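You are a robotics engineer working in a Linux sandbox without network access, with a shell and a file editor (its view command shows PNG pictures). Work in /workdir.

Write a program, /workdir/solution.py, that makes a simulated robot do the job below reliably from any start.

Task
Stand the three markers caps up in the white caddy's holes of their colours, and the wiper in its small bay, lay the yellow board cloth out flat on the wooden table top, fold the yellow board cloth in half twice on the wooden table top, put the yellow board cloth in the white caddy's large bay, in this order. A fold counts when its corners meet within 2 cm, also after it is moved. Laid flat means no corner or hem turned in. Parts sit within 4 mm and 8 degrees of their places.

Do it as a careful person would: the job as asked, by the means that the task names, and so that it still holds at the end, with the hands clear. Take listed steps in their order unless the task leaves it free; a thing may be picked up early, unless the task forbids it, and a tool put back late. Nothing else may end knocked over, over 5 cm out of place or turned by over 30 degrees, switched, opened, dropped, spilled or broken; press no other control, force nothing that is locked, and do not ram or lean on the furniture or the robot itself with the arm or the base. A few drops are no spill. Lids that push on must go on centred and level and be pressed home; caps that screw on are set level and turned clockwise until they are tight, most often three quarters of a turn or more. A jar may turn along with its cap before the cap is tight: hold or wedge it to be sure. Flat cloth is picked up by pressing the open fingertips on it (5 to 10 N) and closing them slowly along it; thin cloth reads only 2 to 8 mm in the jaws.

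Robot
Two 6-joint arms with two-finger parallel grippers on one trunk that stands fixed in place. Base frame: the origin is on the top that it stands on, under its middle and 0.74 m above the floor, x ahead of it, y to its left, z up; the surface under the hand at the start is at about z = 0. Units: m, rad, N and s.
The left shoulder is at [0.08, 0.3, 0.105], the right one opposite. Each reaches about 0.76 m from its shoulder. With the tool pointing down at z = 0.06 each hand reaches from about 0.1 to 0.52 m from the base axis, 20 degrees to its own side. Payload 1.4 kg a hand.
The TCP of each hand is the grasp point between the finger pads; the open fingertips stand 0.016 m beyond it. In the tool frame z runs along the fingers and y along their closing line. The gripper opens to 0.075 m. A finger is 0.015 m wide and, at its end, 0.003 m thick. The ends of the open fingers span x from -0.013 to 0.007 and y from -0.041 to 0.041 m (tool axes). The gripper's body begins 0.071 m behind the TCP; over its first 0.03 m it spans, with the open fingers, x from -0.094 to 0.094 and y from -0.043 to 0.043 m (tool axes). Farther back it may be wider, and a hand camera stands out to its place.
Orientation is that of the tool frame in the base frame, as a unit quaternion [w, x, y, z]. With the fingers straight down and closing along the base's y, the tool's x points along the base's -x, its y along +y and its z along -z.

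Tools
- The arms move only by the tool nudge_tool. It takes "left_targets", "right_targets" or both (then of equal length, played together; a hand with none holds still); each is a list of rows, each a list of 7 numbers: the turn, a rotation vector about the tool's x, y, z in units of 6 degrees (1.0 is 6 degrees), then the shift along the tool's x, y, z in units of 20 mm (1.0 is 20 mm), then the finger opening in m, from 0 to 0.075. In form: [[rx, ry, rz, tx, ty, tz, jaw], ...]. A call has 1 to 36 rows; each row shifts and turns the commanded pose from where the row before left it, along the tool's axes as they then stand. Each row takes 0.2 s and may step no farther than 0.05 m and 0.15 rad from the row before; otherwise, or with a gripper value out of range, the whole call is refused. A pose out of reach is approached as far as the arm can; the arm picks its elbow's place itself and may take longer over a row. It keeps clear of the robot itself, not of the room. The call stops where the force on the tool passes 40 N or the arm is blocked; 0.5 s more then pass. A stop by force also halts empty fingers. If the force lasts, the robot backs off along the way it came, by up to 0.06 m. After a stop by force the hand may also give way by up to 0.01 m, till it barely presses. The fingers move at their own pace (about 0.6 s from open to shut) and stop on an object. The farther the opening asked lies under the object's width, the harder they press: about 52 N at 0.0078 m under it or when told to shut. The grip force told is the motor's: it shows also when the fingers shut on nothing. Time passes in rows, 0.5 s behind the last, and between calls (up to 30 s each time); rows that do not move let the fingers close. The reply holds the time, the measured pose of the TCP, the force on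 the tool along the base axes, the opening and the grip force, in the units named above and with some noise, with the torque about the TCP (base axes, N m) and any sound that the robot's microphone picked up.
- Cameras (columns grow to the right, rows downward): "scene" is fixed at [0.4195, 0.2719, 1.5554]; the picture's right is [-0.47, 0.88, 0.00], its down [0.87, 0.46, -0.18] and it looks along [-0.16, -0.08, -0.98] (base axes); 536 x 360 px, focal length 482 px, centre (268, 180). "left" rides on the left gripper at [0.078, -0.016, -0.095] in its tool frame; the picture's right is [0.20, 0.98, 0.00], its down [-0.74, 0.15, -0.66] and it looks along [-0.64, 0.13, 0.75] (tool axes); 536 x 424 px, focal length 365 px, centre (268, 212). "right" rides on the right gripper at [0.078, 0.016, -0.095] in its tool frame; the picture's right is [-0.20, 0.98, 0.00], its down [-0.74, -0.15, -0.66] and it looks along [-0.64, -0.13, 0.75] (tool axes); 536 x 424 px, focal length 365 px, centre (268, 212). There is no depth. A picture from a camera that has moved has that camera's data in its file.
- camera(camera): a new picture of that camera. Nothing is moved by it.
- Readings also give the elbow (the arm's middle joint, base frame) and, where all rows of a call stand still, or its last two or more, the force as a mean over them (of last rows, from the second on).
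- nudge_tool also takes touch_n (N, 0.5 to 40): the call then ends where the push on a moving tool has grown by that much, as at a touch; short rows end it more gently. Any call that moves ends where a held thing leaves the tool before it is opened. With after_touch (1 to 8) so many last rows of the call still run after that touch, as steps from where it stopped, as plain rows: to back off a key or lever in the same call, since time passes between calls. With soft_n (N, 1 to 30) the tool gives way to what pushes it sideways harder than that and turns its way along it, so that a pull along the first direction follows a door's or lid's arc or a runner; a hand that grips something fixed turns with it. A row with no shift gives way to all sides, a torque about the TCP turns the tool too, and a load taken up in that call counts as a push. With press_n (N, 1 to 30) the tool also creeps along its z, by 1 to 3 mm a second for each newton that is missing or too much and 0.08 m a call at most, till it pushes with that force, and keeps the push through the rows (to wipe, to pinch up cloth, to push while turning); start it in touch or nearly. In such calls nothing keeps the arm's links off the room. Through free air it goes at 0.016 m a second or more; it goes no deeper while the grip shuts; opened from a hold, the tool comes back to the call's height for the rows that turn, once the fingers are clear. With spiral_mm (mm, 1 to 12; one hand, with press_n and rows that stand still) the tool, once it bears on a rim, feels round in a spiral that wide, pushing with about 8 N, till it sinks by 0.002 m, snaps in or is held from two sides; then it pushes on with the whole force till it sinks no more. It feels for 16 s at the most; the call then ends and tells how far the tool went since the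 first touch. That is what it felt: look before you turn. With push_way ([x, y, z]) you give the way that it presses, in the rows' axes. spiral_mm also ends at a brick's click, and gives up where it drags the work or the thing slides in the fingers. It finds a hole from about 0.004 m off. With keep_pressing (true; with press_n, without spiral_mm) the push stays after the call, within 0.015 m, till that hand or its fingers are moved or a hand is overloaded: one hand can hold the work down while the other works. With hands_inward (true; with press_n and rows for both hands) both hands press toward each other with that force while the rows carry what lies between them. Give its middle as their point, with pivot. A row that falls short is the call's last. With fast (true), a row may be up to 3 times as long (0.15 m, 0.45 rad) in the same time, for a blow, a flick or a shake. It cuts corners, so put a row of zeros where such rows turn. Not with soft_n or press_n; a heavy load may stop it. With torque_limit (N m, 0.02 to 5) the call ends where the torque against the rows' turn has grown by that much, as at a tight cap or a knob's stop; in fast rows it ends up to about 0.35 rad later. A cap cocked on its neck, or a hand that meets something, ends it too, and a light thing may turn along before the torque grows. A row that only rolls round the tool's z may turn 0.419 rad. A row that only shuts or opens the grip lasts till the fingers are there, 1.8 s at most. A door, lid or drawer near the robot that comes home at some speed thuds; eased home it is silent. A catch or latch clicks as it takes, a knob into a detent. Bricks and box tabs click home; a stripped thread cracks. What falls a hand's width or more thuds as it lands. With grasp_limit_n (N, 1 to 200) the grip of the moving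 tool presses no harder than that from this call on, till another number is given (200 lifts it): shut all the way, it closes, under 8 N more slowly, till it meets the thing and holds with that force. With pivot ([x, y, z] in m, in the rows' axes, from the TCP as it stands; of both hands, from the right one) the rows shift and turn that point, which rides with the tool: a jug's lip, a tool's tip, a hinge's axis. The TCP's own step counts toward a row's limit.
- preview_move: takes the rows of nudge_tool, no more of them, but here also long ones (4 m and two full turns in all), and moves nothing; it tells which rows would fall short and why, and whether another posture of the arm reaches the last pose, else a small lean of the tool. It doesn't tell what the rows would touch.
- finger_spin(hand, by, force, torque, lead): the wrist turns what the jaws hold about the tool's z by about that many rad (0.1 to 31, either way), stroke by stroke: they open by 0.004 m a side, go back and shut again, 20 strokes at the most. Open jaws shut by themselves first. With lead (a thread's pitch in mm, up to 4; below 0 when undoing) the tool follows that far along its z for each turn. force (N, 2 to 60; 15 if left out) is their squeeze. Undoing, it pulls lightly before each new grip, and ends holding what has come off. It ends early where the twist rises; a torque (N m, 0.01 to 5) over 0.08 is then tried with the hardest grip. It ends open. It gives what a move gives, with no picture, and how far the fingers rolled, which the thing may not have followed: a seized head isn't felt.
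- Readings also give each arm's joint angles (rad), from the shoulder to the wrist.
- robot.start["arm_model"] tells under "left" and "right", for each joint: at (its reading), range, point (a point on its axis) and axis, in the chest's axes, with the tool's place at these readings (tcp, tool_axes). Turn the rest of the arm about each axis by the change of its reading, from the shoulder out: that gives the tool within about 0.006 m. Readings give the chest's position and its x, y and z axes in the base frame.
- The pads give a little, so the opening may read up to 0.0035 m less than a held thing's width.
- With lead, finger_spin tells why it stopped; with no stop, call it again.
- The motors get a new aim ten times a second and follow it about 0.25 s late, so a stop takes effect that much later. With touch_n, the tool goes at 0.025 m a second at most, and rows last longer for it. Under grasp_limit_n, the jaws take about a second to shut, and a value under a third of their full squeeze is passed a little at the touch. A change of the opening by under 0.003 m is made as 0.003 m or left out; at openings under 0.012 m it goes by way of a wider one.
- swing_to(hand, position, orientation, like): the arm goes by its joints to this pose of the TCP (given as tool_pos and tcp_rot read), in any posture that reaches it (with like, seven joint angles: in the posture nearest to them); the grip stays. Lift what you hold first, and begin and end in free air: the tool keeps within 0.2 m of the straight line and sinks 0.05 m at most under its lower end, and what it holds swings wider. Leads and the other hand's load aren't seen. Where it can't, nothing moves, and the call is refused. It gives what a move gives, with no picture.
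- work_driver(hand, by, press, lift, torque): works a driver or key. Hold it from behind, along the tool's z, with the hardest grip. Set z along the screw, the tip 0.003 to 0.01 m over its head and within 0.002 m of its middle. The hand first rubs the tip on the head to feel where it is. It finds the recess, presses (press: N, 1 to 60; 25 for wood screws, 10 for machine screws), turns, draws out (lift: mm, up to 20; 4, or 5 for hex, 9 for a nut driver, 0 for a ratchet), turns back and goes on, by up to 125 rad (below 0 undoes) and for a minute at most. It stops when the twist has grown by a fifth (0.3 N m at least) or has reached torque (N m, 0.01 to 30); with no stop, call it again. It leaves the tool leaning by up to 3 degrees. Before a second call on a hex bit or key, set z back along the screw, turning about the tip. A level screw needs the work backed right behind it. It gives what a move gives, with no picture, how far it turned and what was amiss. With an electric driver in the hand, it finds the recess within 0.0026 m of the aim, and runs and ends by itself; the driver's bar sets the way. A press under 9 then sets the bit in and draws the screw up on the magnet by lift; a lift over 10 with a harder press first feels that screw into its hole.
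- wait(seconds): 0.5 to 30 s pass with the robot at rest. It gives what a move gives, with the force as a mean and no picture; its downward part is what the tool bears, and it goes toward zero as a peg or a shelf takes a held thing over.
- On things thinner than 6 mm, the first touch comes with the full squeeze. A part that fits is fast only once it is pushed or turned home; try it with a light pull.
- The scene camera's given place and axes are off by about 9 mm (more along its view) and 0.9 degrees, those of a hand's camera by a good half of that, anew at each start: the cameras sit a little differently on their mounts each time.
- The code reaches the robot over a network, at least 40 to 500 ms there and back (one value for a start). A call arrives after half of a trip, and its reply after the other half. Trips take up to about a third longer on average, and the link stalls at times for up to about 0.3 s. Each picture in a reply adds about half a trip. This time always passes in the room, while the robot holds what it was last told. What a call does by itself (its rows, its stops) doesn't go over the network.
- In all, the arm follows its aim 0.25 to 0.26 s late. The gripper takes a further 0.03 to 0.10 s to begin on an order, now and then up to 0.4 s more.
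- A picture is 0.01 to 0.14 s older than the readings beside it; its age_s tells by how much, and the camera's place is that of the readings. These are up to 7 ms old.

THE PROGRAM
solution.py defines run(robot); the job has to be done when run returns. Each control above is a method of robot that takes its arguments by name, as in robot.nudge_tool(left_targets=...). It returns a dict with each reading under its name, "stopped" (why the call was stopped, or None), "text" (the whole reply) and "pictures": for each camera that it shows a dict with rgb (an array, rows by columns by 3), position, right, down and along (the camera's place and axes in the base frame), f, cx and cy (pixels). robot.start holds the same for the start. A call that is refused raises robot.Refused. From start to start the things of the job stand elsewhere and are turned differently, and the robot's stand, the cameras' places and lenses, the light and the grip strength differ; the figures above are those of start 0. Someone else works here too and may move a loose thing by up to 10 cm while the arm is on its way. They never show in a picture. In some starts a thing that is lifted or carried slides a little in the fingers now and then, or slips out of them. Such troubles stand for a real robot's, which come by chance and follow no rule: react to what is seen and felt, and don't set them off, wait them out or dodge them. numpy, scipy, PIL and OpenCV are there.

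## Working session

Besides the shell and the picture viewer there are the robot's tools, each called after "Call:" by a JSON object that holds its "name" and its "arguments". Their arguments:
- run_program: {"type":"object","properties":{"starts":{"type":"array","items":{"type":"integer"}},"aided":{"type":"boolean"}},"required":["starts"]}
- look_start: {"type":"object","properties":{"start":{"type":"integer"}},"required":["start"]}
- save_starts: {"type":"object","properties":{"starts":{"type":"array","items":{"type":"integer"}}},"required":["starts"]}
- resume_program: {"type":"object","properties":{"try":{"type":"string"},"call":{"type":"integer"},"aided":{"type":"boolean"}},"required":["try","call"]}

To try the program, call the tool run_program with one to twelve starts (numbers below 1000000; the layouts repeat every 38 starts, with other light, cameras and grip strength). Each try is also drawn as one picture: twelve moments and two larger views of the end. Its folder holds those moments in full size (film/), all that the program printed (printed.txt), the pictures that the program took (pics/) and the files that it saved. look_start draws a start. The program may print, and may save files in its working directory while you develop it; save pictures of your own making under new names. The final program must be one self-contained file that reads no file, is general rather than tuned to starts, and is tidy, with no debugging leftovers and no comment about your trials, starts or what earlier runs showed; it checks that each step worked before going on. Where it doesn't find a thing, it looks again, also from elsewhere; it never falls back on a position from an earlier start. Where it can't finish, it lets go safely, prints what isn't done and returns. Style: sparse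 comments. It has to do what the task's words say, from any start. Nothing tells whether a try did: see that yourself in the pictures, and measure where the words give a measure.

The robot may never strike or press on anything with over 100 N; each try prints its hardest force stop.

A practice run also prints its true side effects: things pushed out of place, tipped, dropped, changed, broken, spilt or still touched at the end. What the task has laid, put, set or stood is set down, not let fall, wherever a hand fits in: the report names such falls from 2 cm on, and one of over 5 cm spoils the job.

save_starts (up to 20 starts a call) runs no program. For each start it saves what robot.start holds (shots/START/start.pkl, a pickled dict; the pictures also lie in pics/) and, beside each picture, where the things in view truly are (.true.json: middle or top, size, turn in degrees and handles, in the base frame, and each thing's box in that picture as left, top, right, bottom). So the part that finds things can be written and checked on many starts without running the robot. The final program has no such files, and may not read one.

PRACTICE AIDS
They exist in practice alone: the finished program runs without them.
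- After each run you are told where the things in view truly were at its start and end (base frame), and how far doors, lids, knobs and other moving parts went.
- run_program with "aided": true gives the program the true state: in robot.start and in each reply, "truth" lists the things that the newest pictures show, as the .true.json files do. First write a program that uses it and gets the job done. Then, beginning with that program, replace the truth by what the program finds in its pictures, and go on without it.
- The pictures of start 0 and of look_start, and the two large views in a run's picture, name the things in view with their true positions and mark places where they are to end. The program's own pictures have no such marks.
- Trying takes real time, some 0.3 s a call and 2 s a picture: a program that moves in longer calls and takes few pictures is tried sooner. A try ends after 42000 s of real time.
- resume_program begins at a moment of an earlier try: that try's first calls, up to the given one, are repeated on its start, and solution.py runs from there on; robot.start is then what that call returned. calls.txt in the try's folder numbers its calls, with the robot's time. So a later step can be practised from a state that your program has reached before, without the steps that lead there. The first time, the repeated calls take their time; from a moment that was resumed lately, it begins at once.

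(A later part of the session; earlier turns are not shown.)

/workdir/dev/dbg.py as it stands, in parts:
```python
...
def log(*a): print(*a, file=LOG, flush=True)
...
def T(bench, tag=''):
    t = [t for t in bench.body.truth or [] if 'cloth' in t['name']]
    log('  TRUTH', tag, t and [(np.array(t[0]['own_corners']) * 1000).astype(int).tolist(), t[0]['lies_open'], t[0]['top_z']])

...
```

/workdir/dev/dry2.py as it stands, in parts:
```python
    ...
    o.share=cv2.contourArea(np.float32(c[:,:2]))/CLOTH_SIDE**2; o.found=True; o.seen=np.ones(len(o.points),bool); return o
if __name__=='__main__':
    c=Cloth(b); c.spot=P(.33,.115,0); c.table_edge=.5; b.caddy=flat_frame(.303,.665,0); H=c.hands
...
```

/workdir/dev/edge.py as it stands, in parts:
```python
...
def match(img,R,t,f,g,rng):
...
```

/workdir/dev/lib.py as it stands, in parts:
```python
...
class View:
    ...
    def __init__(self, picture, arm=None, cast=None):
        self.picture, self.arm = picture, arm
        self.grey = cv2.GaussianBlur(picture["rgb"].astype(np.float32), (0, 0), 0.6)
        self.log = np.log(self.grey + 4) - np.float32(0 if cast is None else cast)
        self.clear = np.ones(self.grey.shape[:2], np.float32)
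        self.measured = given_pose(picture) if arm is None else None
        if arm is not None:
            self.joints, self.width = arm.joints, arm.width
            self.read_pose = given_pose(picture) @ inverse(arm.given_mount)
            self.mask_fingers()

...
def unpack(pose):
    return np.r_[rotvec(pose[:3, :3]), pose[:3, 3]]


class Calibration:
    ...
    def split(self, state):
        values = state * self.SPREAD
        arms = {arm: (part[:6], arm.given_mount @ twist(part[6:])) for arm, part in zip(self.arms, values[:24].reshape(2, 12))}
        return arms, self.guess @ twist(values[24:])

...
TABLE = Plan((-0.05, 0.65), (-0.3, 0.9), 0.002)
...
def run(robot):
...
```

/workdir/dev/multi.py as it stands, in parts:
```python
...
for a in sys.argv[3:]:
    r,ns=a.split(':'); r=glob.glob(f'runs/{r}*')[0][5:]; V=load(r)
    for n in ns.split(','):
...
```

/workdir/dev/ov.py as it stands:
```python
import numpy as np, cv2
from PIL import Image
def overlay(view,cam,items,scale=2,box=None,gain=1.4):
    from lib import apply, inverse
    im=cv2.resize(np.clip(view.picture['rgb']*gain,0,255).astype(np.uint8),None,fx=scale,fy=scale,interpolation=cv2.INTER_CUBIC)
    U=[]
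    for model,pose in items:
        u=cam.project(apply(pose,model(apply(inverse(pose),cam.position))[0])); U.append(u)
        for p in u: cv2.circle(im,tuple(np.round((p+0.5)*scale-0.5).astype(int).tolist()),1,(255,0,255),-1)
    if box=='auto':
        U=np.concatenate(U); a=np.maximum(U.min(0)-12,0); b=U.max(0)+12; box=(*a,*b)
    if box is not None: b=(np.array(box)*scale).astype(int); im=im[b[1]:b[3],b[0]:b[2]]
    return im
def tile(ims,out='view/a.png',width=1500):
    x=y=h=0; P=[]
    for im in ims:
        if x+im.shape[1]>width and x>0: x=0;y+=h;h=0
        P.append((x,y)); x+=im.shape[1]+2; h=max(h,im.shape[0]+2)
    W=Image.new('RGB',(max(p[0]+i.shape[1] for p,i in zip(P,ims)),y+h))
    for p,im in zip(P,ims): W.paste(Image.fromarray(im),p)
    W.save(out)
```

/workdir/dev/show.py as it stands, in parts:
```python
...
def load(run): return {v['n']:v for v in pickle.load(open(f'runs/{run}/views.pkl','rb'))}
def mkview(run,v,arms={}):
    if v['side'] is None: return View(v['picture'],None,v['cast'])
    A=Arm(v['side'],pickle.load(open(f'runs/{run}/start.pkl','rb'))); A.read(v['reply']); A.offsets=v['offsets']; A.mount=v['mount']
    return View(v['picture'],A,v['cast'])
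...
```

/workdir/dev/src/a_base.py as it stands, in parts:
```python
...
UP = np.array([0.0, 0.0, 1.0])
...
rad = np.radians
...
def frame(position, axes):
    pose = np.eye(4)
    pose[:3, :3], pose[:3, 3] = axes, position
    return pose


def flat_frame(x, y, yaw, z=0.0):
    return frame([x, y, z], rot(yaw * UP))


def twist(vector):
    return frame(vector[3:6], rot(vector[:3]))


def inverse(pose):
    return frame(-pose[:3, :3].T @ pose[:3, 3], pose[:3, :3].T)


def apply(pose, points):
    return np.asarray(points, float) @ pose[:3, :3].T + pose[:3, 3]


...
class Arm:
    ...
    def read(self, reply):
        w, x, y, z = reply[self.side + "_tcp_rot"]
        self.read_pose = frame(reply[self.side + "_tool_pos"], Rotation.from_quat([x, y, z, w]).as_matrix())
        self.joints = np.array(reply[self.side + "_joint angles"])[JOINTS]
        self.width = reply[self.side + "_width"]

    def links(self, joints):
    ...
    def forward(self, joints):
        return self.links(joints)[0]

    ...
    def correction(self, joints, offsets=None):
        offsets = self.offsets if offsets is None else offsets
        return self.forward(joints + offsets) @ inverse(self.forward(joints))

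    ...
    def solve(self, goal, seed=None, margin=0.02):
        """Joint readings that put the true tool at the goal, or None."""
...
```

View /workdir/runs/049_start6/film.png

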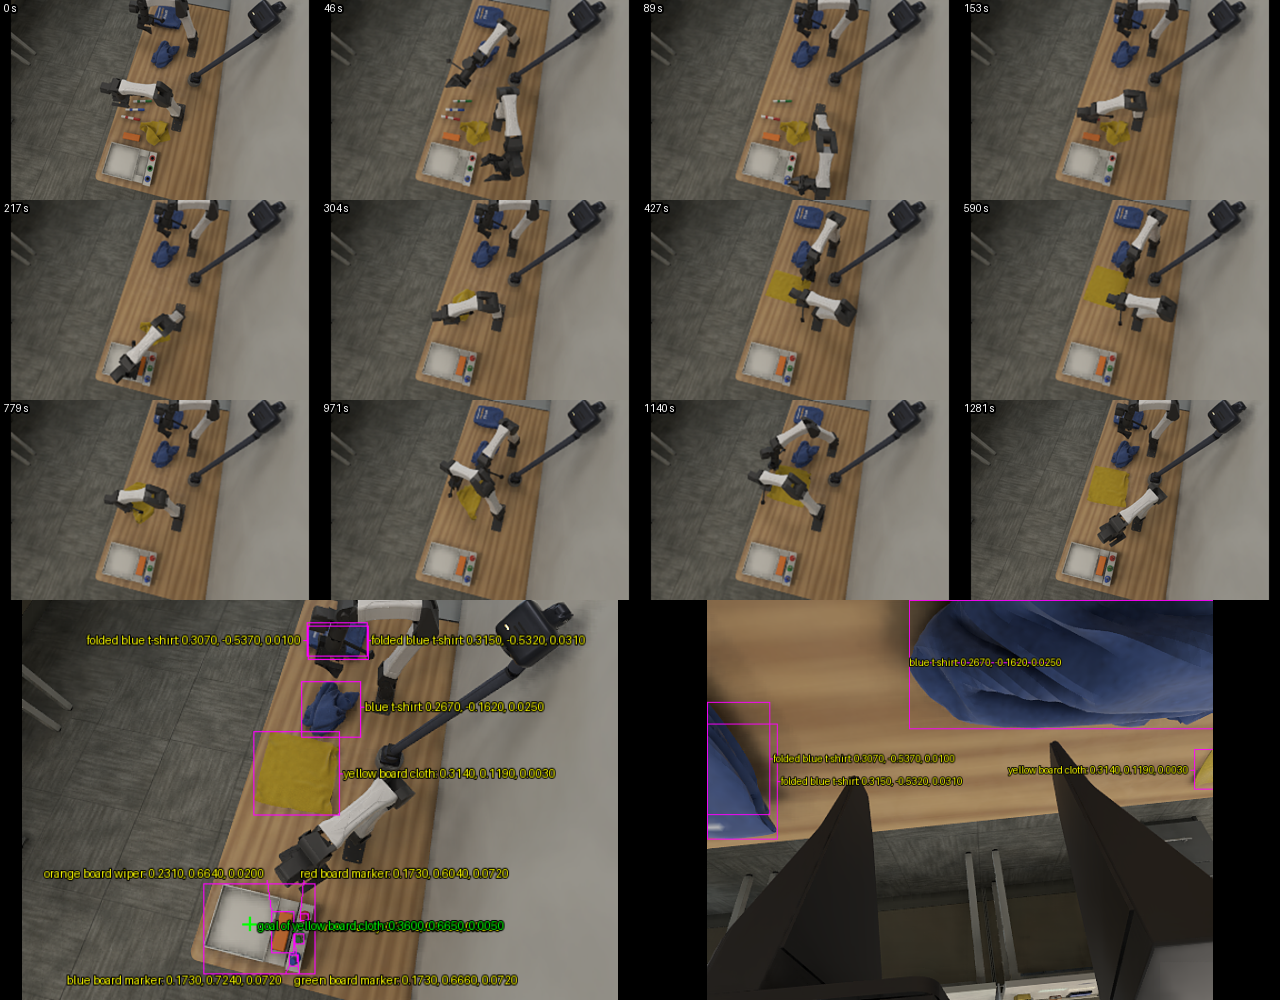

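```bash
cd /workdir; cat > dev/tops.py <<'EOF'
# tops.py run scale [first last]: top views of each "measured"/"tip" moment, true corners marked
import sys,re,glob; sys.path.insert(0,'dev'); from show import *; import show
def moments(run):
    ns=[]; out=[]
    for l in open(f'runs/{run}/log.txt'):
        m=re.match(r'(\d+) camera (left|right)',l)
        if m: ns.append(int(m[1]))
        if l.startswith('==') or 'sight' in l or 'TRUTH closed' in l: ns=[]
        m=re.match(r'\s*TRUTH (measured|tip) (.*)',l)
        if m and ns: out.append((m[1],ns,eval(m[2]))); ns=[]
    return out
def picture(run,kind,ns,t,scale,box=(0.08,0.56,-0.1,0.46)):
    im,o=top(run,ns,box,scale)
    for k,c in enumerate(t[0] if t else []):
        p=(int((box[3]-c[1]/1000)/TABLE.step*scale),int((box[1]-c[0]/1000)/TABLE.step*scale)); cv2.circle(im,p,3,(255,0,255),1); cv2.putText(im,'%d z%d'%(k,c[2]),(p[0]+4,p[1]),0,0.35,(255,255,255),1)
    cv2.putText(im,f'{run[:3]}s{run.split("start")[1]} {kind} {ns[0]}-{ns[-1]} {t and t[1]}',(2,12),0,0.42,(255,255,255),1); return im
if __name__=='__main__':
    scale=float(sys.argv[1]); ims=[]
    import functools; show.load=functools.lru_cache(1)(show.load)
    for a in sys.argv[2:]:
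        r,*rng=a.split(':'); run=sorted(glob.glob(f'runs/{r}*'))[0][5:]; lo,hi=map(int,rng[0].split('-')) if rng else (0,9999)
        ims+=[picture(run,k,ns,t,scale) for k,ns,t in moments(run) if lo<=ns[-1]<=hi and (len(rng)<2 or k[0]==rng[1])]
    tile(ims,width=1700)
EOF
cat dev/ov.py | tail -12; python3 dev/tops.py 1.5 049_start6:100-360
```

```text
    if box=='auto':
        U=np.concatenate(U); a=np.maximum(U.min(0)-12,0); b=U.max(0)+12; box=(*a,*b)
    if box is not None: b=(np.array(box)*scale).astype(int); im=im[b[1]:b[3],b[0]:b[2]]
    return im
def tile(ims,out='view/a.png',width=1500):
    x=y=h=0; P=[]
    for im in ims:
        if x+im.shape[1]>width and x>0: x=0;y+=h;h=0
        P.append((x,y)); x+=im.shape[1]+2; h=max(h,im.shape[0]+2)
    W=Image.new('RGB',(max(p[0]+i.shape[1] for p,i in zip(P,ims)),y+h))
    for p,im in zip(P,ims): W.paste(Image.fromarray(im),p)
    W.save(out)
```

View /workdir/view/a.png

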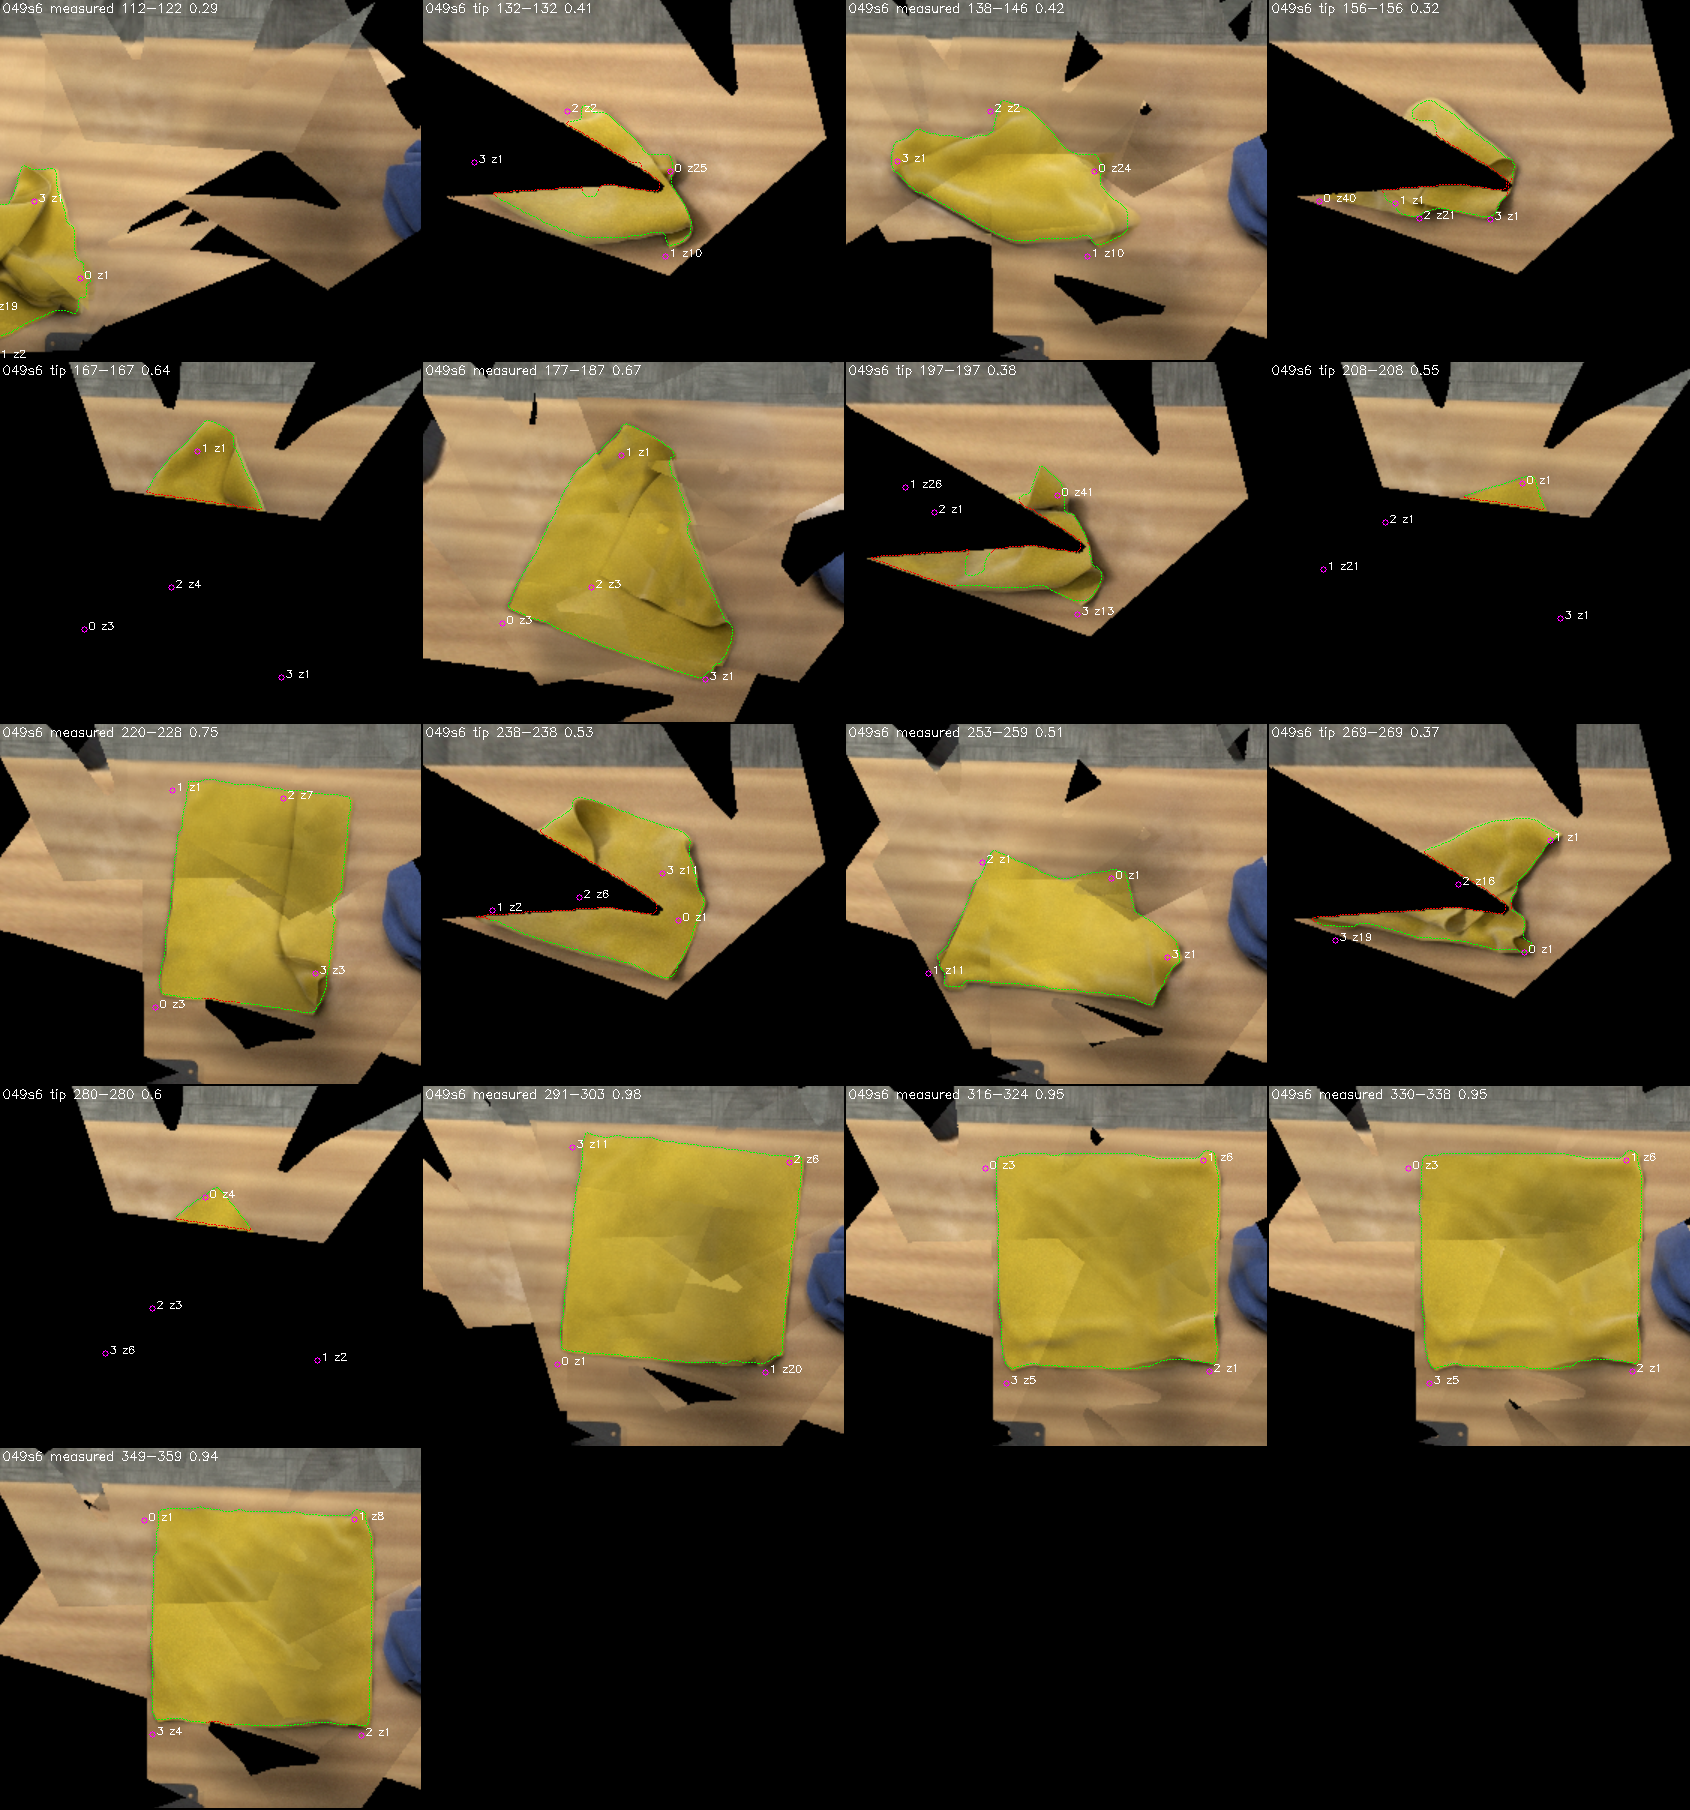

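```bash
cd /workdir
cat > dev/t14.py <<'EOF'
import sys; sys.path.insert(0,'dev'); from show import *
np.set_printoptions(linewidth=200, suppress=True, precision=4)
for run in ('049_start5','049_start6','049_start7'):
    V=load(run); last=None
    for n,v in V.items():
        c=[t for t in v['truth'] or [] if t['name']=='white caddy']
        if c:
            s=str({k:c[0][k] for k in c[0] if k in('middle','turn','turned','turn_deg')})
            if s!=last: print(run,n,s); last=s
    st=pickle.load(open(f'runs/{run}/start.pkl','rb')); print(st['chest position'],st['chest axes'],st['arm_model']['left']['point'][:2],st['arm_model']['right']['point'][:2],st['arm_model']['left']['axis'][0],st['arm_model']['right']['axis'][0])
print(c); print(st['arm_model']['left'])
EOF
python3 dev/t14.py; grep -h VARIANT runs/03[5-8]*/log.txt
```

```text
049_start5 12 {}
[0.0001, 0.0001, 0.105] [[1.0, 0.0, 0.0], [0.0, 1.0, 0.0], [0.0, 0.0, 1.0]] [[0.06, 0.3, -0.0409], [0.08, 0.2998, 0.0]] [[0.06, -0.3, -0.0409], [0.08, -0.2999, 0.0]] [0.0, 0.0, -1.0] [0.0, 0.0, 1.0]
049_start6 6 {}
[-0.0001, 0.0, 0.105] [[1.0, 0.0, 0.0], [0.0, 1.0, 0.0], [0.0, 0.0, 1.0]] [[0.06, 0.3, -0.0409], [0.08, 0.2998, 0.0]] [[0.06, -0.3, -0.0409], [0.08, -0.2998, 0.0]] [0.0, 0.0, -1.0] [0.0, 0.0, 1.0]
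049_start7 6 {}
[0.0, 0.0001, 0.1049] [[1.0, 0.0, 0.0], [0.0, 1.0, 0.0], [0.0, 0.0, 1.0]] [[0.06, 0.3, -0.0409], [0.08, 0.2998, 0.0]] [[0.06, -0.3, -0.0409], [0.08, -0.2998, 0.0]] [0.0, 0.0, -1.0] [0.0, 0.0, 1.0]
[]
{'at': [0.00733, 0.43843, 0.0, 1.32366, 1.39626, 1.56696, 0.00698], 'range': [[-2.58309, 3.01942], [-1.53589, 2.05949], [0.0, 0.0], [0.03491, 3.05433], [-1.53589, 1.53589], [0.03491, 3.10669], [-2.05949, 2.05949]], 'point': [[0.06, 0.3, -0.0409], [0.08, 0.2998, 0.0], [0.08, 0.2998, 0.0], [0.1921, 0.299, 0.2391], [0.444, 0.2971, 0.2514], [0.4823, 0.2969, 0.1767], [0.4422, 0.297, 0.1421]], 'axis': [[0.0, 0.0, -1.0], [0.0074, 1.0, 0.0], [0.0, 0.0, 0.0], [0.0074, 1.0, 0.0], [0.0074, 1.0, 0.0], [0.9998, -0.0074, -0.0169], [0.0169, 0.0036, 0.9999]], 'slides': [False, False, False, False, False, False, False], 'tcp': [0.396, 0.2966, 0.0118], 'tool_axes': [[-0.9999, 0.0004, 0.0169], [0.0004, 1.0, -0.0036], [-0.0169, -0.0036, -0.9999]]}
VARIANT jaw=.044,gap=.011,tilt=4,steps=8 15:16:04
VARIANT jaw=.03,gap=.011,tilt=4,force=11 15:21:37
VARIANT jaw=.036,gap=-.01,tilt=0,force=9,follow=0.002,steps=7 15:27:24
VARIANT jaw=.03,gap=.011,tilt=4,lean0=-10 15:32:55
```

```bash
cd /workdir; cat > dev/t14.py <<'EOF'
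import sys; sys.path.insert(0,'dev'); from show import *
np.set_printoptions(linewidth=200, suppress=True, precision=4)
for run in ('049_start5','049_start6','049_start7'):
    V=load(run); last=None
    for n,v in V.items():
        c=[t for t in v['truth'] or [] if t['name']=='white caddy']
        if c:
            s=str({k:c[0][k] for k in c[0] if 'box' not in k})
            if s!=last: print(run,n,s); last=s
for t in V[24]['truth'] if 24 in V else list(V.values())[3]['truth']: print(t)
EOF
python3 dev/t14.py | cut -c1-330
```

```text
049_start5 12 {'name': 'white caddy', 'centre': [0.303, 0.665, 0.025], 'size': [0.194, 0.307, 0.05], 'yaw': 90.0, 'tilt': 0, 'foot_top_z': [0.0, 0.05]}
049_start5 71 {'name': 'white caddy', 'centre': [0.304, 0.665, 0.025], 'size': [0.194, 0.307, 0.05], 'yaw': 90.0, 'tilt': 0, 'foot_top_z': [0.0, 0.05]}
049_start5 79 {'name': 'white caddy', 'centre': [0.31, 0.664, 0.025], 'size': [0.194, 0.307, 0.05], 'yaw': 89.0, 'tilt': 0, 'foot_top_z': [0.0, 0.05]}
049_start6 6 {'name': 'white caddy', 'centre': [0.303, 0.665, 0.025], 'size': [0.194, 0.307, 0.05], 'yaw': 90.0, 'tilt': 0, 'foot_top_z': [0.0, 0.05]}
049_start6 44 {'name': 'white caddy', 'centre': [0.304, 0.665, 0.025], 'size': [0.194, 0.307, 0.05], 'yaw': 90.0, 'tilt': 0, 'foot_top_z': [0.0, 0.05]}
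049_start7 6 {'name': 'white caddy', 'centre': [0.303, 0.665, 0.025], 'size': [0.194, 0.307, 0.05], 'yaw': 90.0, 'tilt': 0, 'foot_top_z': [0.0, 0.05]}
049_start7 47 {'name': 'white caddy', 'centre': [0.304, 0.665, 0.025], 'size': [0.194, 0.307, 0.05], 'yaw': 90.0, 'tilt': 0, 'foot_top_z': [0.0, 0.05]}
{'name': 'red board marker', 'centre': [0.395, 0.388, 0.01], 'size': [0.021, 0.02, 0.134], 'yaw': 93.0, 'tilt': 90, 'foot_top_z': [-0.002, 0.023]}
{'name': 'green board marker', 'centre': [0.312, 0.238, 0.01], 'size': [0.021, 0.02, 0.134], 'yaw': 122.0, 'tilt': 90, 'foot_top_z': [-0.002, 0.023]}
{'name': 'blue board marker', 'centre': [0.394, 0.434, 0.01], 'size': [0.021, 0.02, 0.134], 'yaw': 88.0, 'tilt': 90, 'foot_top_z': [-0.002, 0.023]}
{'name': 'orange board wiper', 'centre': [0.323, 0.507, 0.015], 'size': [0.112, 0.042, 0.029], 'yaw': 165.0, 'tilt': 0, 'foot_top_z': [0.0, 0.029]}
{'name': 'yellow board cloth', 'centre': [0.189, 0.436, 0.018], 'corners': [[0.305, 0.396, 0.011], [0.214, 0.521, 0.015], [0.083, 0.466, 0.002], [0.118, 0.358, 0.002]], 'top_z': 0.054, 'own_corners': [[0.189, 0.353, 0.001], [0.083, 0.466, 0.002], [0.147, 0.486, 0.019], [0.291, 0.414, 0.001]], 'lies_open': 0.29}
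{'name': 'wooden table top', 'top': [0.151, 0.035, 0.0], 'size': [1.53, 0.678], 'yaw': 90.0}
{'name': "white caddy's large bay", 'top': [0.36, 0.665, 0.005], 'size': [0.186, 0.186], 'yaw': 90.0}
{'name': 'white caddy', 'centre': [0.303, 0.665, 0.025], 'size': [0.194, 0.307, 0.05], 'yaw': 90.0, 'tilt': 0, 'foot_top_z': [0.0, 0.05]}
```

```bash
cd /workdir; cat > dev/t15.py <<'EOF'
import sys; sys.path.insert(0,'dev'); from show import *
np.set_printoptions(linewidth=200, suppress=True, precision=2)
def grav(A,j):
    pose,pts,axes=A.links(j); m=[(pts[1]+pts[2])/2,(pts[2]+pts[3])/2,pts[4],apply(pose,[0,0,-0.09])]; ms=[1.4,1.0,0.6,0.8]; first=[1,2,4,5]
    return np.array([sum(w*np.cross(c-pts[k],-9.8*UP)@axes[k] for c,w,f in zip(m,ms,first) if f>=k) for k in range(6)])
for run in ('049_start5','049_start6','049_start7'):
    V=load(run); true=flat_frame(0.3034,0.665,0)
    for side in ('left','right'):
        D=[]
        for n,v in V.items():
            f=[f for f in v['fits'] if f[0]=='caddy_edges' and f[3]>0.65]
            if v['side']==side and f and n<50:
                w=mkview(run,v); D.append((w,inverse(f[-1][1])@f[-1][2]))
        A=D[0][0].arm
        for sag in (0,1):
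            def res(x):
                out=[]
                for w,seen in D:
                    cam=A.correction(w.joints,x[:6]*.03+sag*x[12]*0.003*grav(A,w.joints))@w.read_pose@A.given_mount@twist(x[6:12]*([.009]*3+[.005]*3))
                    e=unpack(seen@inverse(true@twist([0,0,x[13]*0.003,0,0,0]))@cam); out.append(e/([rad(.15)]*3+[.001]*3))
                return np.r_[np.concatenate(out),x]
            r=least_squares(res,np.zeros(14)); R=r.fun[:-14].reshape(-1,6)
            print(run,side,len(D),'sag',sag,'rms',R.std(0),'off',np.degrees(r.x[:6]*.03),'mount',r.x[6:12],'sag',r.x[12:])
EOF
python3 dev/t15.py
```

```text
049_start5 left 6 sag 0 rms [2.17 2.01 1.36 2.27 1.06 1.45] off [-0.98 -0.49  1.39 -2.12 -1.11 -1.36] mount [-0.31  0.04  0.57 -0.69  0.39 -0.81] sag [0.   6.08]
049_start5 left 6 sag 1 rms [1.98 2.07 1.4  2.38 0.93 1.42] off [-0.99 -0.79  1.13 -2.06 -1.11 -1.4 ] mount [-0.31  0.05  0.59 -0.71  0.4  -0.77] sag [0.27 5.98]
049_start5 right 4 sag 0 rms [1.21 2.38 1.18 1.82 0.37 2.15] off [-0.08  1.02 -1.6   4.42  1.04 -2.84] mount [-0.26 -0.28 -0.92  0.21  0.04  0.83] sag [ 0.   -2.22]
049_start5 right 4 sag 1 rms [1.16 2.42 1.27 1.77 0.37 2.01] off [-0.07  1.78 -1.04  4.46  1.06 -2.82] mount [-0.31 -0.28 -0.9   0.18  0.06  0.86] sag [-0.44 -2.31]
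049_start6 left 8 sag 0 rms [1.95 2.15 1.56 3.44 1.89 2.41] off [-2.82 -0.95  2.56 -5.18 -2.24  3.5 ] mount [-0.63  0.6  -0.66 -0.05  0.9  -1.13] sag [ 0.   12.96]
049_start6 left 8 sag 1 rms [1.82 2.21 1.79 3.58 1.68 2.19] off [-2.87 -1.51  2.08 -5.04 -2.28  3.38] mount [-0.61  0.64 -0.6  -0.08  0.86 -1.03] sag [ 0.46 12.63]
049_start6 right 4 sag 0 rms [1.26 1.36 1.46 1.33 0.4  2.24] off [ 0.83  0.34 -1.17  3.05  2.52 -1.71] mount [-0.57 -0.11 -0.43  0.06 -0.52  0.95] sag [0.   0.06]
049_start6 right 4 sag 1 rms [1.16 1.45 1.61 1.19 0.39 1.92] off [ 0.83  1.87 -0.05  3.13  2.58 -1.67] mount [-0.67 -0.11 -0.39 -0.01 -0.48  1.01] sag [-0.89 -0.13]
049_start7 left 9 sag 0 rms [2.02 1.58 1.58 1.45 1.32 1.71] off [-1.08  0.47  0.48 -1.12 -2.06  1.82] mount [ 0.26  0.19 -0.35  0.22  0.48  0.3 ] sag [0.   5.85]
049_start7 left 9 sag 1 rms [1.91 1.69 1.66 1.46 1.16 1.66] off [-1.12  0.08  0.14 -1.02 -2.09  1.73] mount [ 0.27  0.22 -0.29  0.19  0.45  0.36] sag [0.32 5.6 ]
049_start7 right 4 sag 0 rms [0.57 1.33 1.14 0.48 0.58 1.24] off [ 0.24 -0.23  0.28  1.    0.31 -1.81] mount [-0.45 -0.24 -0.6  -0.1   0.56 -1.02] sag [0.   0.17]
049_start7 right 4 sag 1 rms [0.56 1.34 1.15 0.46 0.58 1.21] off [ 0.24 -0.07  0.4   1.01  0.31 -1.8 ] mount [-0.46 -0.24 -0.59 -0.11  0.57 -1.01] sag [-0.09  0.15]
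```

```bash
cd /workdir; cat > dev/t16.py <<'EOF'
import sys; sys.path.insert(0,'dev'); from show import *
np.set_printoptions(linewidth=220, suppress=True, precision=2)
def grav(A,j):
    pose,pts,axes=A.links(j); m=[(pts[1]+pts[2])/2,(pts[2]+pts[3])/2,pts[4],apply(pose,[0.012,0,-0.1])]; ms=[1.4,1.0,0.6,0.8]; first=[1,2,4,5]
    return np.array([sum(w*np.cross(c-pts[k],-9.8*UP)@axes[k] for c,w,f in zip(m,ms,first) if f>=k) for k in range(6)])
SETS=[]
for run in ('049_start5','049_start6','049_start7'):
    V=load(run)
    for side in ('left','right'):
        D=[]
        for n,v in V.items():
            f=[f for f in v['fits'] if f[0]=='caddy_edges' and f[3]>0.65]
            if v['side']==side and f and (n<70 or run[-1]!='5') and (not D or np.abs(D[-1][0].joints-mkview(run,v).joints).max()>0.1):
                w=mkview(run,v); D.append((w,inverse(f[-1][1])@f[-1][2],grav(w.arm,w.joints)))
        SETS.append((run,side,D))
true=flat_frame(0.3034,0.665,0)
def model(name,w,g,x,s):
    A=w.arm; off=x[:6]*.03; base=np.eye(4)
    if 'sag' in name: off=off+s[:6]*g*np.array([0,.003,.003,.02,.02,.1])
    if 'play' in name: off=off+s[6:12]*np.tanh(g/np.array([1,.3,.3,.05,.05,.01]))*.01
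    if 'base' in name: base=twist(x[12:18]*[.005,.005,0,.01,.01,.005])
    if 'scale' in name: off=off+x[18:24]*(w.joints-A.at)*0.01
    return base@A.correction(w.joints,off)@w.read_pose@A.given_mount@twist(x[6:12]*([.009]*3+[.005]*3))
def res1(name,D,x,s): return np.concatenate([unpack(seen@inverse(true)@model(name,w,g,x,s))/([rad(.15)]*3+[.001]*3) for w,seen,g in D])
for name in ('plain','sag','play','base','scale'):
    s=np.zeros(12); X=[np.zeros(24) for _ in SETS]
    for it in range(3):
        n=24*len(SETS)+12; rows=[]; r0=[]
        for i,(run,side,D) in enumerate(SETS):
            r=res1(name,D,X[i],s); J=np.zeros((len(r),n))
            for k in list(range(12))+(list(range(12,18)) if 'base' in name else [])+(list(range(18,24)) if 'scale' in name else []): J[:,24*i+k]=(res1(name,D,X[i]+np.eye(24)[k]*1e-3,s)-r)/1e-3
            if name in('sag','play'):
                for k in range(12): J[:,n-12+k]=(res1(name,D,X[i],s+np.eye(12)[k]*1e-3)-r)/1e-3
            rows.append(J); r0.append(r)
        J=np.concatenate(rows); r=np.concatenate(r0); z=np.r_[np.concatenate(X),s]
        z=z-np.linalg.solve(J.T@J+np.eye(n),J.T@r+z); X=list(z[:-12].reshape(-1,24)); s=z[-12:]
    print(name,'shared',s)
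    for (run,side,D),x in zip(SETS,X):
        R=res1(name,D,x,s).reshape(-1,6); print('  ',run[-1],side[0],len(D),'rms %.2f'%np.sqrt((R**2).mean()),'off',np.degrees(x[:6]*.03).round(1),'mount',x[6:12].round(1),x[12:][x[12:]!=0].round(1))
EOF
time python3 dev/t16.py
```

```text
plain shared [0. 0. 0. 0. 0. 0. 0. 0. 0. 0. 0. 0.]
   5 l 7 rms 3.06 off [-0.8 -0.2  1.1 -2.  -1.4 -1.9] mount [-0.5  0.5  1.2 -0.9  0.2 -0.6] []
   5 r 4 rms 1.78 off [-0.4  1.7 -2.7  5.   0.5 -3.1] mount [-0.2 -0.5 -1.2  0.3 -0.   0.7] []
   6 l 11 rms 5.41 off [-2.5 -0.1  1.4 -4.6 -3.   2. ] mount [-1.5  1.7  0.2 -0.4  0.5 -1. ] []
   6 r 4 rms 1.45 off [ 0.8  0.3 -1.1  3.   2.5 -1.7] mount [-0.6 -0.1 -0.4  0.1 -0.5  1. ] []
   7 l 11 rms 2.67 off [-0.9  0.7 -0.  -0.7 -2.4  1.2] mount [-0.1  0.7  0.2  0.   0.3  0.5] []
   7 r 4 rms 0.96 off [ 0.3 -0.3  0.4  1.   0.3 -1.8] mount [-0.5 -0.2 -0.6 -0.1  0.6 -1. ] []
sag shared [ 0.    0.65  0.6   0.42 -0.02 -0.1   0.    0.    0.    0.    0.    0.  ]
   5 l 7 rms 2.90 off [-0.9 -1.1  0.5 -2.  -1.4 -2. ] mount [-0.3  0.5  1.2 -0.9  0.2 -0.5] []
   5 r 4 rms 1.80 off [-0.4  0.4 -3.1  4.2  0.5 -3. ] mount [-0.2 -0.5 -1.2  0.3 -0.   0.7] []
   6 l 11 rms 5.33 off [-2.5 -0.9  0.9 -4.6 -3.   1.9] mount [-1.5  1.6  0.2 -0.5  0.5 -0.9] []
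   6 r 4 rms 1.58 off [ 0.8 -0.9 -1.6  2.2  2.5 -1.6] mount [-0.6 -0.1 -0.4  0.1 -0.5  1. ] []
   7 l 11 rms 2.59 off [-0.9 -0.1 -0.5 -0.7 -2.4  1.1] mount [-0.   0.7  0.1 -0.   0.3  0.6] []
   7 r 4 rms 1.10 off [ 0.3 -1.5 -0.1  0.2  0.3 -1.7] mount [-0.5 -0.2 -0.6 -0.1  0.5 -1. ] []
play shared [ 0.    0.    0.    0.    0.    0.    0.    0.18  0.04  0.07 -0.47 -0.57]
   5 l 7 rms 3.05 off [-0.8 -0.4  1.2 -2.2 -1.3 -1.8] mount [-0.8  0.5  1.2 -0.9  0.2 -0.6] []
   5 r 4 rms 1.90 off [-0.4  1.5 -2.4  4.5  0.5 -3. ] mount [-0.8 -0.4 -1.   0.3 -0.   0.8] []
   6 l 11 rms 5.19 off [-2.6 -0.3  1.5 -4.7 -2.9  2.1] mount [-1.8  1.7  0.3 -0.5  0.4 -0.9] []
   6 r 4 rms 1.64 off [ 0.8  0.1 -0.9  2.6  2.5 -1.5] mount [-1.1  0.  -0.3  0.1 -0.5  1.1] []
   7 l 11 rms 2.49 off [-1.   0.4  0.1 -0.9 -2.3  1.2] mount [-0.3  0.8  0.2 -0.   0.3  0.6] []
   7 r 4 rms 1.27 off [ 0.3 -0.4  0.6  0.5  0.3 -1.6] mount [-1.  -0.1 -0.4 -0.1  0.5 -0.9] []
base shared [0. 0. 0. 0. 0. 0. 0. 0. 0. 0. 0. 0.]
   5 l 7 rms 0.83 off [-0.1 -0.3  0.7 -2.  -0.5 -1.8] mount [-0.1  0.   0.7 -0.9  0.1 -0.1] [-2.  -2.4 -0.5 -0.1  0.9]
   5 r 4 rms 0.89 off [ 0.8  0.9  0.3  2.   0.9 -1.9] mount [-0.4  0.4 -0.1  0.4 -0.   1.1] [-2.4 -2.6  1.4 -0.7  1. ]
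   6 l 11 rms 1.04 off [-0.6  0.   0.4 -4.  -1.6  3.2] mount [-0.5  0.3 -0.5 -0.3  0.   0.1] [-1.  -2.9 -1.6  0.1  0.4]
   6 r 4 rms 0.73 off [ 0.6 -0.1  1.2  0.7  2.  -1.2] mount [-0.7  0.3 -0.1  0.3 -0.5  0.5] [-2.2 -1.9  0.2  0.1  0.9]
   7 l 11 rms 0.82 off [-0.3  0.4  0.2 -0.8 -1.5  1.3] mount [ 0.2  0.3 -0.1 -0.   0.2  0.6] [-1.1 -3.1 -0.2  0.1  0.3]
   7 r 4 rms 0.58 off [ 0.2  0.3  0.3  0.1  0.  -1.4] mount [-0.5  0.1 -0.3  0.   0.5 -0.9] [-1.5 -1.3 -0.  -0.4  0.6]
scale shared [0. 0. 0. 0. 0. 0. 0. 0. 0. 0. 0. 0.]
   5 l 7 rms 2.94 off [-1.1 -0.4  1.5 -2.1 -1.4 -2. ] mount [-0.4  0.5  1.3 -1.   0.3 -0.6] [-0.3 -0.  -1.3 -0.1 -0.3  0.3]
   5 r 4 rms 1.58 off [ 0.   1.8 -2.8  3.8  0.4 -3.3] mount [-0.1 -0.4 -1.1  0.3  0.1  0.6] [-0.6 -1.  -0.9 -1.8 -0.2 -0.1]
   6 l 11 rms 5.25 off [-3.  -0.2  1.8 -4.5 -3.1  1.8] mount [-1.7  1.7  0.4 -0.6  0.6 -0.9] [-0.6  0.8 -0.5  2.1 -0.2  0.8]
   6 r 4 rms 1.19 off [ 1.1  0.5 -1.1  2.6  2.4 -1.7] mount [-0.3 -0.3 -0.5 -0.1 -0.4  0.9] [-0.4 -2.1 -0.5 -0.7 -0.6 -0. ]
   7 l 11 rms 2.57 off [-1.2  0.5  0.4 -0.9 -2.4  1. ] mount [-0.1  0.8  0.3 -0.1  0.4  0.5] [-0.3  0.3 -0.6  0.3 -0.1  0.6]
   7 r 4 rms 0.81 off [ 0.1 -0.3  0.3  0.6  0.2 -1.9] mount [-0.2 -0.3 -0.6 -0.1  0.6 -1. ] [ 0.2 -0.6 -0.5 -0.8 -0.3 -0.2]
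real	0m9.792s
user	0m10.752s
sys	0m0.667s
```

```bash
cd /workdir; sed -i "s/for name in ('plain','sag','play','base','scale'):/for name in sys.argv[1:]:/; s/def res1(name,D,x,s): return np.concatenate(\[unpack(seen@inverse(true)@/def res1(name,D,x,s): return np.concatenate([unpack(seen@inverse(true@twist(('caddy' in name)*s[6:12]*[.02,.02,.02,.003,.003,.003]))@/; s/if name in('sag','play'):/if 1:/" dev/t16.py; python3 dev/t16.py caddy caddy_sag caddy_base
```

```text
caddy shared [ 0.    0.    0.    0.    0.    0.    0.45  0.86 -0.83  4.14 -1.29 -0.62]
   5 l 7 rms 1.32 off [ 1.2 -0.3  0.4 -1.6 -0.2 -1.7] mount [-0.1 -0.2  0.5 -0.9  0.1 -0.1] []
   5 r 4 rms 1.24 off [-1.5  1.5 -0.9  3.  -0.1 -2.3] mount [-0.4  0.1 -0.6  0.5 -0.1  0.5] []
   6 l 11 rms 2.22 off [-0.6 -0.3  0.9 -4.2 -1.8  2.4] mount [-0.9  0.9 -0.  -0.5  0.1 -0.4] []
   6 r 4 rms 0.70 off [-0.3  0.2  0.7  1.1  1.9 -0.9] mount [-0.7  0.5  0.2  0.2 -0.6  0.8] []
   7 l 11 rms 1.41 off [ 1.1  0.6 -0.6 -0.4 -1.2  1.5] mount [ 0.5  0.  -0.2  0.   0.   1. ] []
   7 r 4 rms 0.55 off [-0.9 -0.4  2.2 -1.1 -0.3 -1. ] mount [-0.6  0.4  0.1  0.1  0.5 -1.2] []
caddy_sag shared [ 0.    0.14  0.2   0.28  0.3  -0.05  0.35  0.87 -0.77  4.02 -1.35 -0.83]
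   5 l 7 rms 1.33 off [ 1.2 -0.4  0.3 -1.7 -0.3 -1.7] mount [ 0.2 -0.2  0.5 -0.9  0.1 -0.1] []
   5 r 4 rms 1.27 off [-1.5  1.3 -1.3  2.8 -0.2 -2.4] mount [-0.3 -0.  -0.7  0.4 -0.1  0.5] []
   6 l 11 rms 2.19 off [-0.6 -0.4  0.7 -4.3 -1.8  2.4] mount [-0.7  0.9  0.  -0.4  0.1 -0.5] []
   6 r 4 rms 0.81 off [-0.3 -0.   0.3  0.9  1.8 -0.9] mount [-0.6  0.4  0.1  0.2 -0.6  0.8] []
   7 l 11 rms 1.34 off [ 1.   0.4 -0.7 -0.5 -1.2  1.5] mount [ 0.8  0.1 -0.2  0.   0.   1. ] []
   7 r 4 rms 0.57 off [-0.9 -0.6  1.7 -1.2 -0.3 -1. ] mount [-0.4  0.3 -0.   0.   0.5 -1.2] []
caddy_base shared [ 0.    0.    0.    0.    0.    0.    0.59  0.86 -0.3   0.44  0.12 -0.13]
   5 l 7 rms 0.80 off [ 0.2 -0.4  0.8 -2.  -0.4 -1.9] mount [-0.   0.1  0.8 -1.   0.1 -0.1] [-0.   0.5 -0.5 -0.   0.5]
   5 r 4 rms 0.62 off [ 0.4  0.9  0.5  1.5  0.6 -1.5] mount [-0.5  0.7  0.2  0.5 -0.1  1.1] [-1.1 -0.9  1.1 -0.7  0.2]
   6 l 11 rms 1.03 off [-0.3 -0.   0.3 -4.  -1.5  3.1] mount [-0.5  0.3 -0.4 -0.3 -0.   0.1] [ 1.   0.1 -1.6  0.2 -0.1]
   6 r 4 rms 0.53 off [ 0.2 -0.2  1.4  0.3  1.7 -0.8] mount [-0.7  0.6  0.2  0.3 -0.6  0.6] [-0.8 -0.2 -0.1  0.2  0.1]
   7 l 11 rms 0.81 off [-0.   0.4  0.2 -0.8 -1.4  1.2] mount [ 0.2  0.3 -0.  -0.1  0.1  0.6] [ 0.9 -0.1 -0.2  0.3 -0.2]
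   7 r 4 rms 0.46 off [-0.2  0.3  0.5 -0.3 -0.3 -1. ] mount [-0.6  0.4  0.1  0.1  0.4 -0.8] [-0.1  0.4 -0.3 -0.4 -0.3]
```

```bash
cd /workdir; python3 - <<'EOF'
s=open('dev/t16.py').read()
s=s.replace("    if 'scale' in name:","    if 'home' in name: base=frame(A.forward(A.at)[:3,3]-A.forward(A.at+off)[:3,3],np.eye(3))@base\n    if 'tcp' in name: base=frame(A.forward(w.joints+off*[1,1,1,0,0,0])[:3,3]-A.forward(w.joints+off)[:3,3],np.eye(3))@base\n    if 'scale' in name:")
open('dev/t16.py','w').write(s)
EOF
python3 dev/t16.py caddy_home caddy_tcp caddy_home_base caddy_home_sag
```

```text
caddy_home shared [ 0.    0.    0.    0.    0.    0.    0.37  0.82  0.09 -0.57  0.61  0.27]
   5 l 7 rms 1.00 off [-0.1 -0.   0.8 -2.  -0.4 -1.3] mount [-0.2 -0.7  1.4 -0.7  0.  -0.2] []
   5 r 4 rms 1.01 off [ 0.6  0.   1.3  2.2  0.7 -1.9] mount [-0.4  0.4 -0.3  0.3  0.   0.9] []
   6 l 11 rms 1.05 off [-0.8 -0.1  0.5 -4.1 -1.5  2.9] mount [-0.5  0.6 -0.7 -0.4 -0.   0. ] []
   6 r 4 rms 0.78 off [ 1.   0.5  1.3  0.   2.2 -1. ] mount [-0.8  0.4  0.4  0.4 -0.5  0.4] []
   7 l 11 rms 0.82 off [-0.5  0.4  0.2 -0.8 -1.4  1.2] mount [ 0.3  0.4 -0.1 -0.1  0.1  0.6] []
   7 r 4 rms 0.75 off [ 0.2 -0.1  1.2 -0.3 -0.3 -0.7] mount [-0.5  0.8 -0.5 -0.   0.4 -0.7] []
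caddy_tcp shared [ 0.    0.    0.    0.    0.    0.    0.35  0.79 -0.81  3.77 -0.92  2.36]
   5 l 7 rms 1.22 off [ 1.1 -0.6 -1.4  0.7 -0.3 -1.8] mount [-0.1 -0.1  0.5 -0.7 -0.1  0.1] []
   5 r 4 rms 1.21 off [-1.2  0.7  0.1  3.   0.1 -2.4] mount [-0.4  0.1 -0.6  0.7 -0.   0.5] []
   6 l 11 rms 2.65 off [-0.4  0.3 -2.6 -1.4 -1.9  2.8] mount [-0.9  0.7  0.2 -1.1 -0.1 -0.2] []
   6 r 4 rms 1.15 off [-0.5 -0.2  0.2  2.1  1.8 -1.1] mount [-0.8  0.3 -0.1  0.5 -0.6  0.7] []
   7 l 11 rms 1.72 off [ 1.1 -0.3 -1.5  1.5 -1.2  1.7] mount [ 0.6 -0.1 -0.3 -0.3 -0.3  0.7] []
   7 r 4 rms 0.61 off [-0.6 -0.7  0.7  0.7 -0.1 -1. ] mount [-0.6  0.3  0.1 -0.1  0.5 -1.1] []
caddy_home_base shared [ 0.    0.    0.    0.    0.    0.    0.53  0.88 -0.15  0.03  0.42  0.52]
   5 l 7 rms 0.79 off [ 0.  -0.3  0.9 -2.1 -0.4 -1.9] mount [-0.1  0.1  0.8 -1.   0.1 -0.1] [-0.2  0.6  0.  -0.   0.5]
   5 r 4 rms 0.62 off [ 0.6  0.9  0.7  1.4  0.7 -1.5] mount [-0.5  0.8  0.2  0.5 -0.1  1.2] [-1.1 -0.9  0.6 -0.7 -0.3]
   6 l 11 rms 1.03 off [-0.4  0.   0.3 -4.  -1.5  3.1] mount [-0.5  0.3 -0.4 -0.3 -0.   0.1] [ 0.8  0.2 -0.  -0.2 -0.3]
   6 r 4 rms 0.54 off [ 0.5 -0.   1.4  0.2  1.8 -0.8] mount [-0.7  0.6  0.2  0.3 -0.6  0.6] [-0.8 -0.2 -0.5 -0.1 -0.1]
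   7 l 11 rms 0.81 off [-0.2  0.4  0.2 -0.8 -1.4  1.2] mount [ 0.2  0.3 -0.  -0.1  0.1  0.6] [ 0.7 -0.1  0.  -0.1 -0.3]
   7 r 4 rms 0.46 off [-0.1  0.2  0.4 -0.2 -0.3 -1. ] mount [-0.6  0.4  0.   0.1  0.4 -0.8] [-0.2  0.4 -0.2 -0.4 -0.4]
caddy_home_sag shared [ 0.    0.17  1.11  0.01  0.22 -0.02  0.31  0.9   0.11 -0.79  0.62 -0.01]
   5 l 7 rms 1.00 off [-0.1 -0.1 -0.2 -2.1 -0.3 -1.3] mount [-0.  -0.7  1.4 -0.8 -0.  -0.2] []
   5 r 4 rms 1.00 off [ 0.6 -0.3  0.4  2.   0.6 -1.9] mount [-0.4  0.3 -0.3  0.2  0.   0.9] []
   6 l 11 rms 1.00 off [-0.8 -0.1 -0.5 -4.1 -1.5  2.8] mount [-0.4  0.7 -0.7 -0.5 -0.1  0.1] []
   6 r 4 rms 0.86 off [ 1.   0.2  0.4 -0.2  2.1 -1. ] mount [-0.7  0.4  0.5  0.3 -0.5  0.5] []
   7 l 11 rms 0.75 off [-0.5  0.3 -0.9 -0.8 -1.4  1.1] mount [ 0.4  0.4 -0.1 -0.1  0.1  0.7] []
   7 r 4 rms 0.71 off [ 0.2 -0.4  0.3 -0.6 -0.3 -0.7] mount [-0.4  0.7 -0.5 -0.1  0.4 -0.6] []
```

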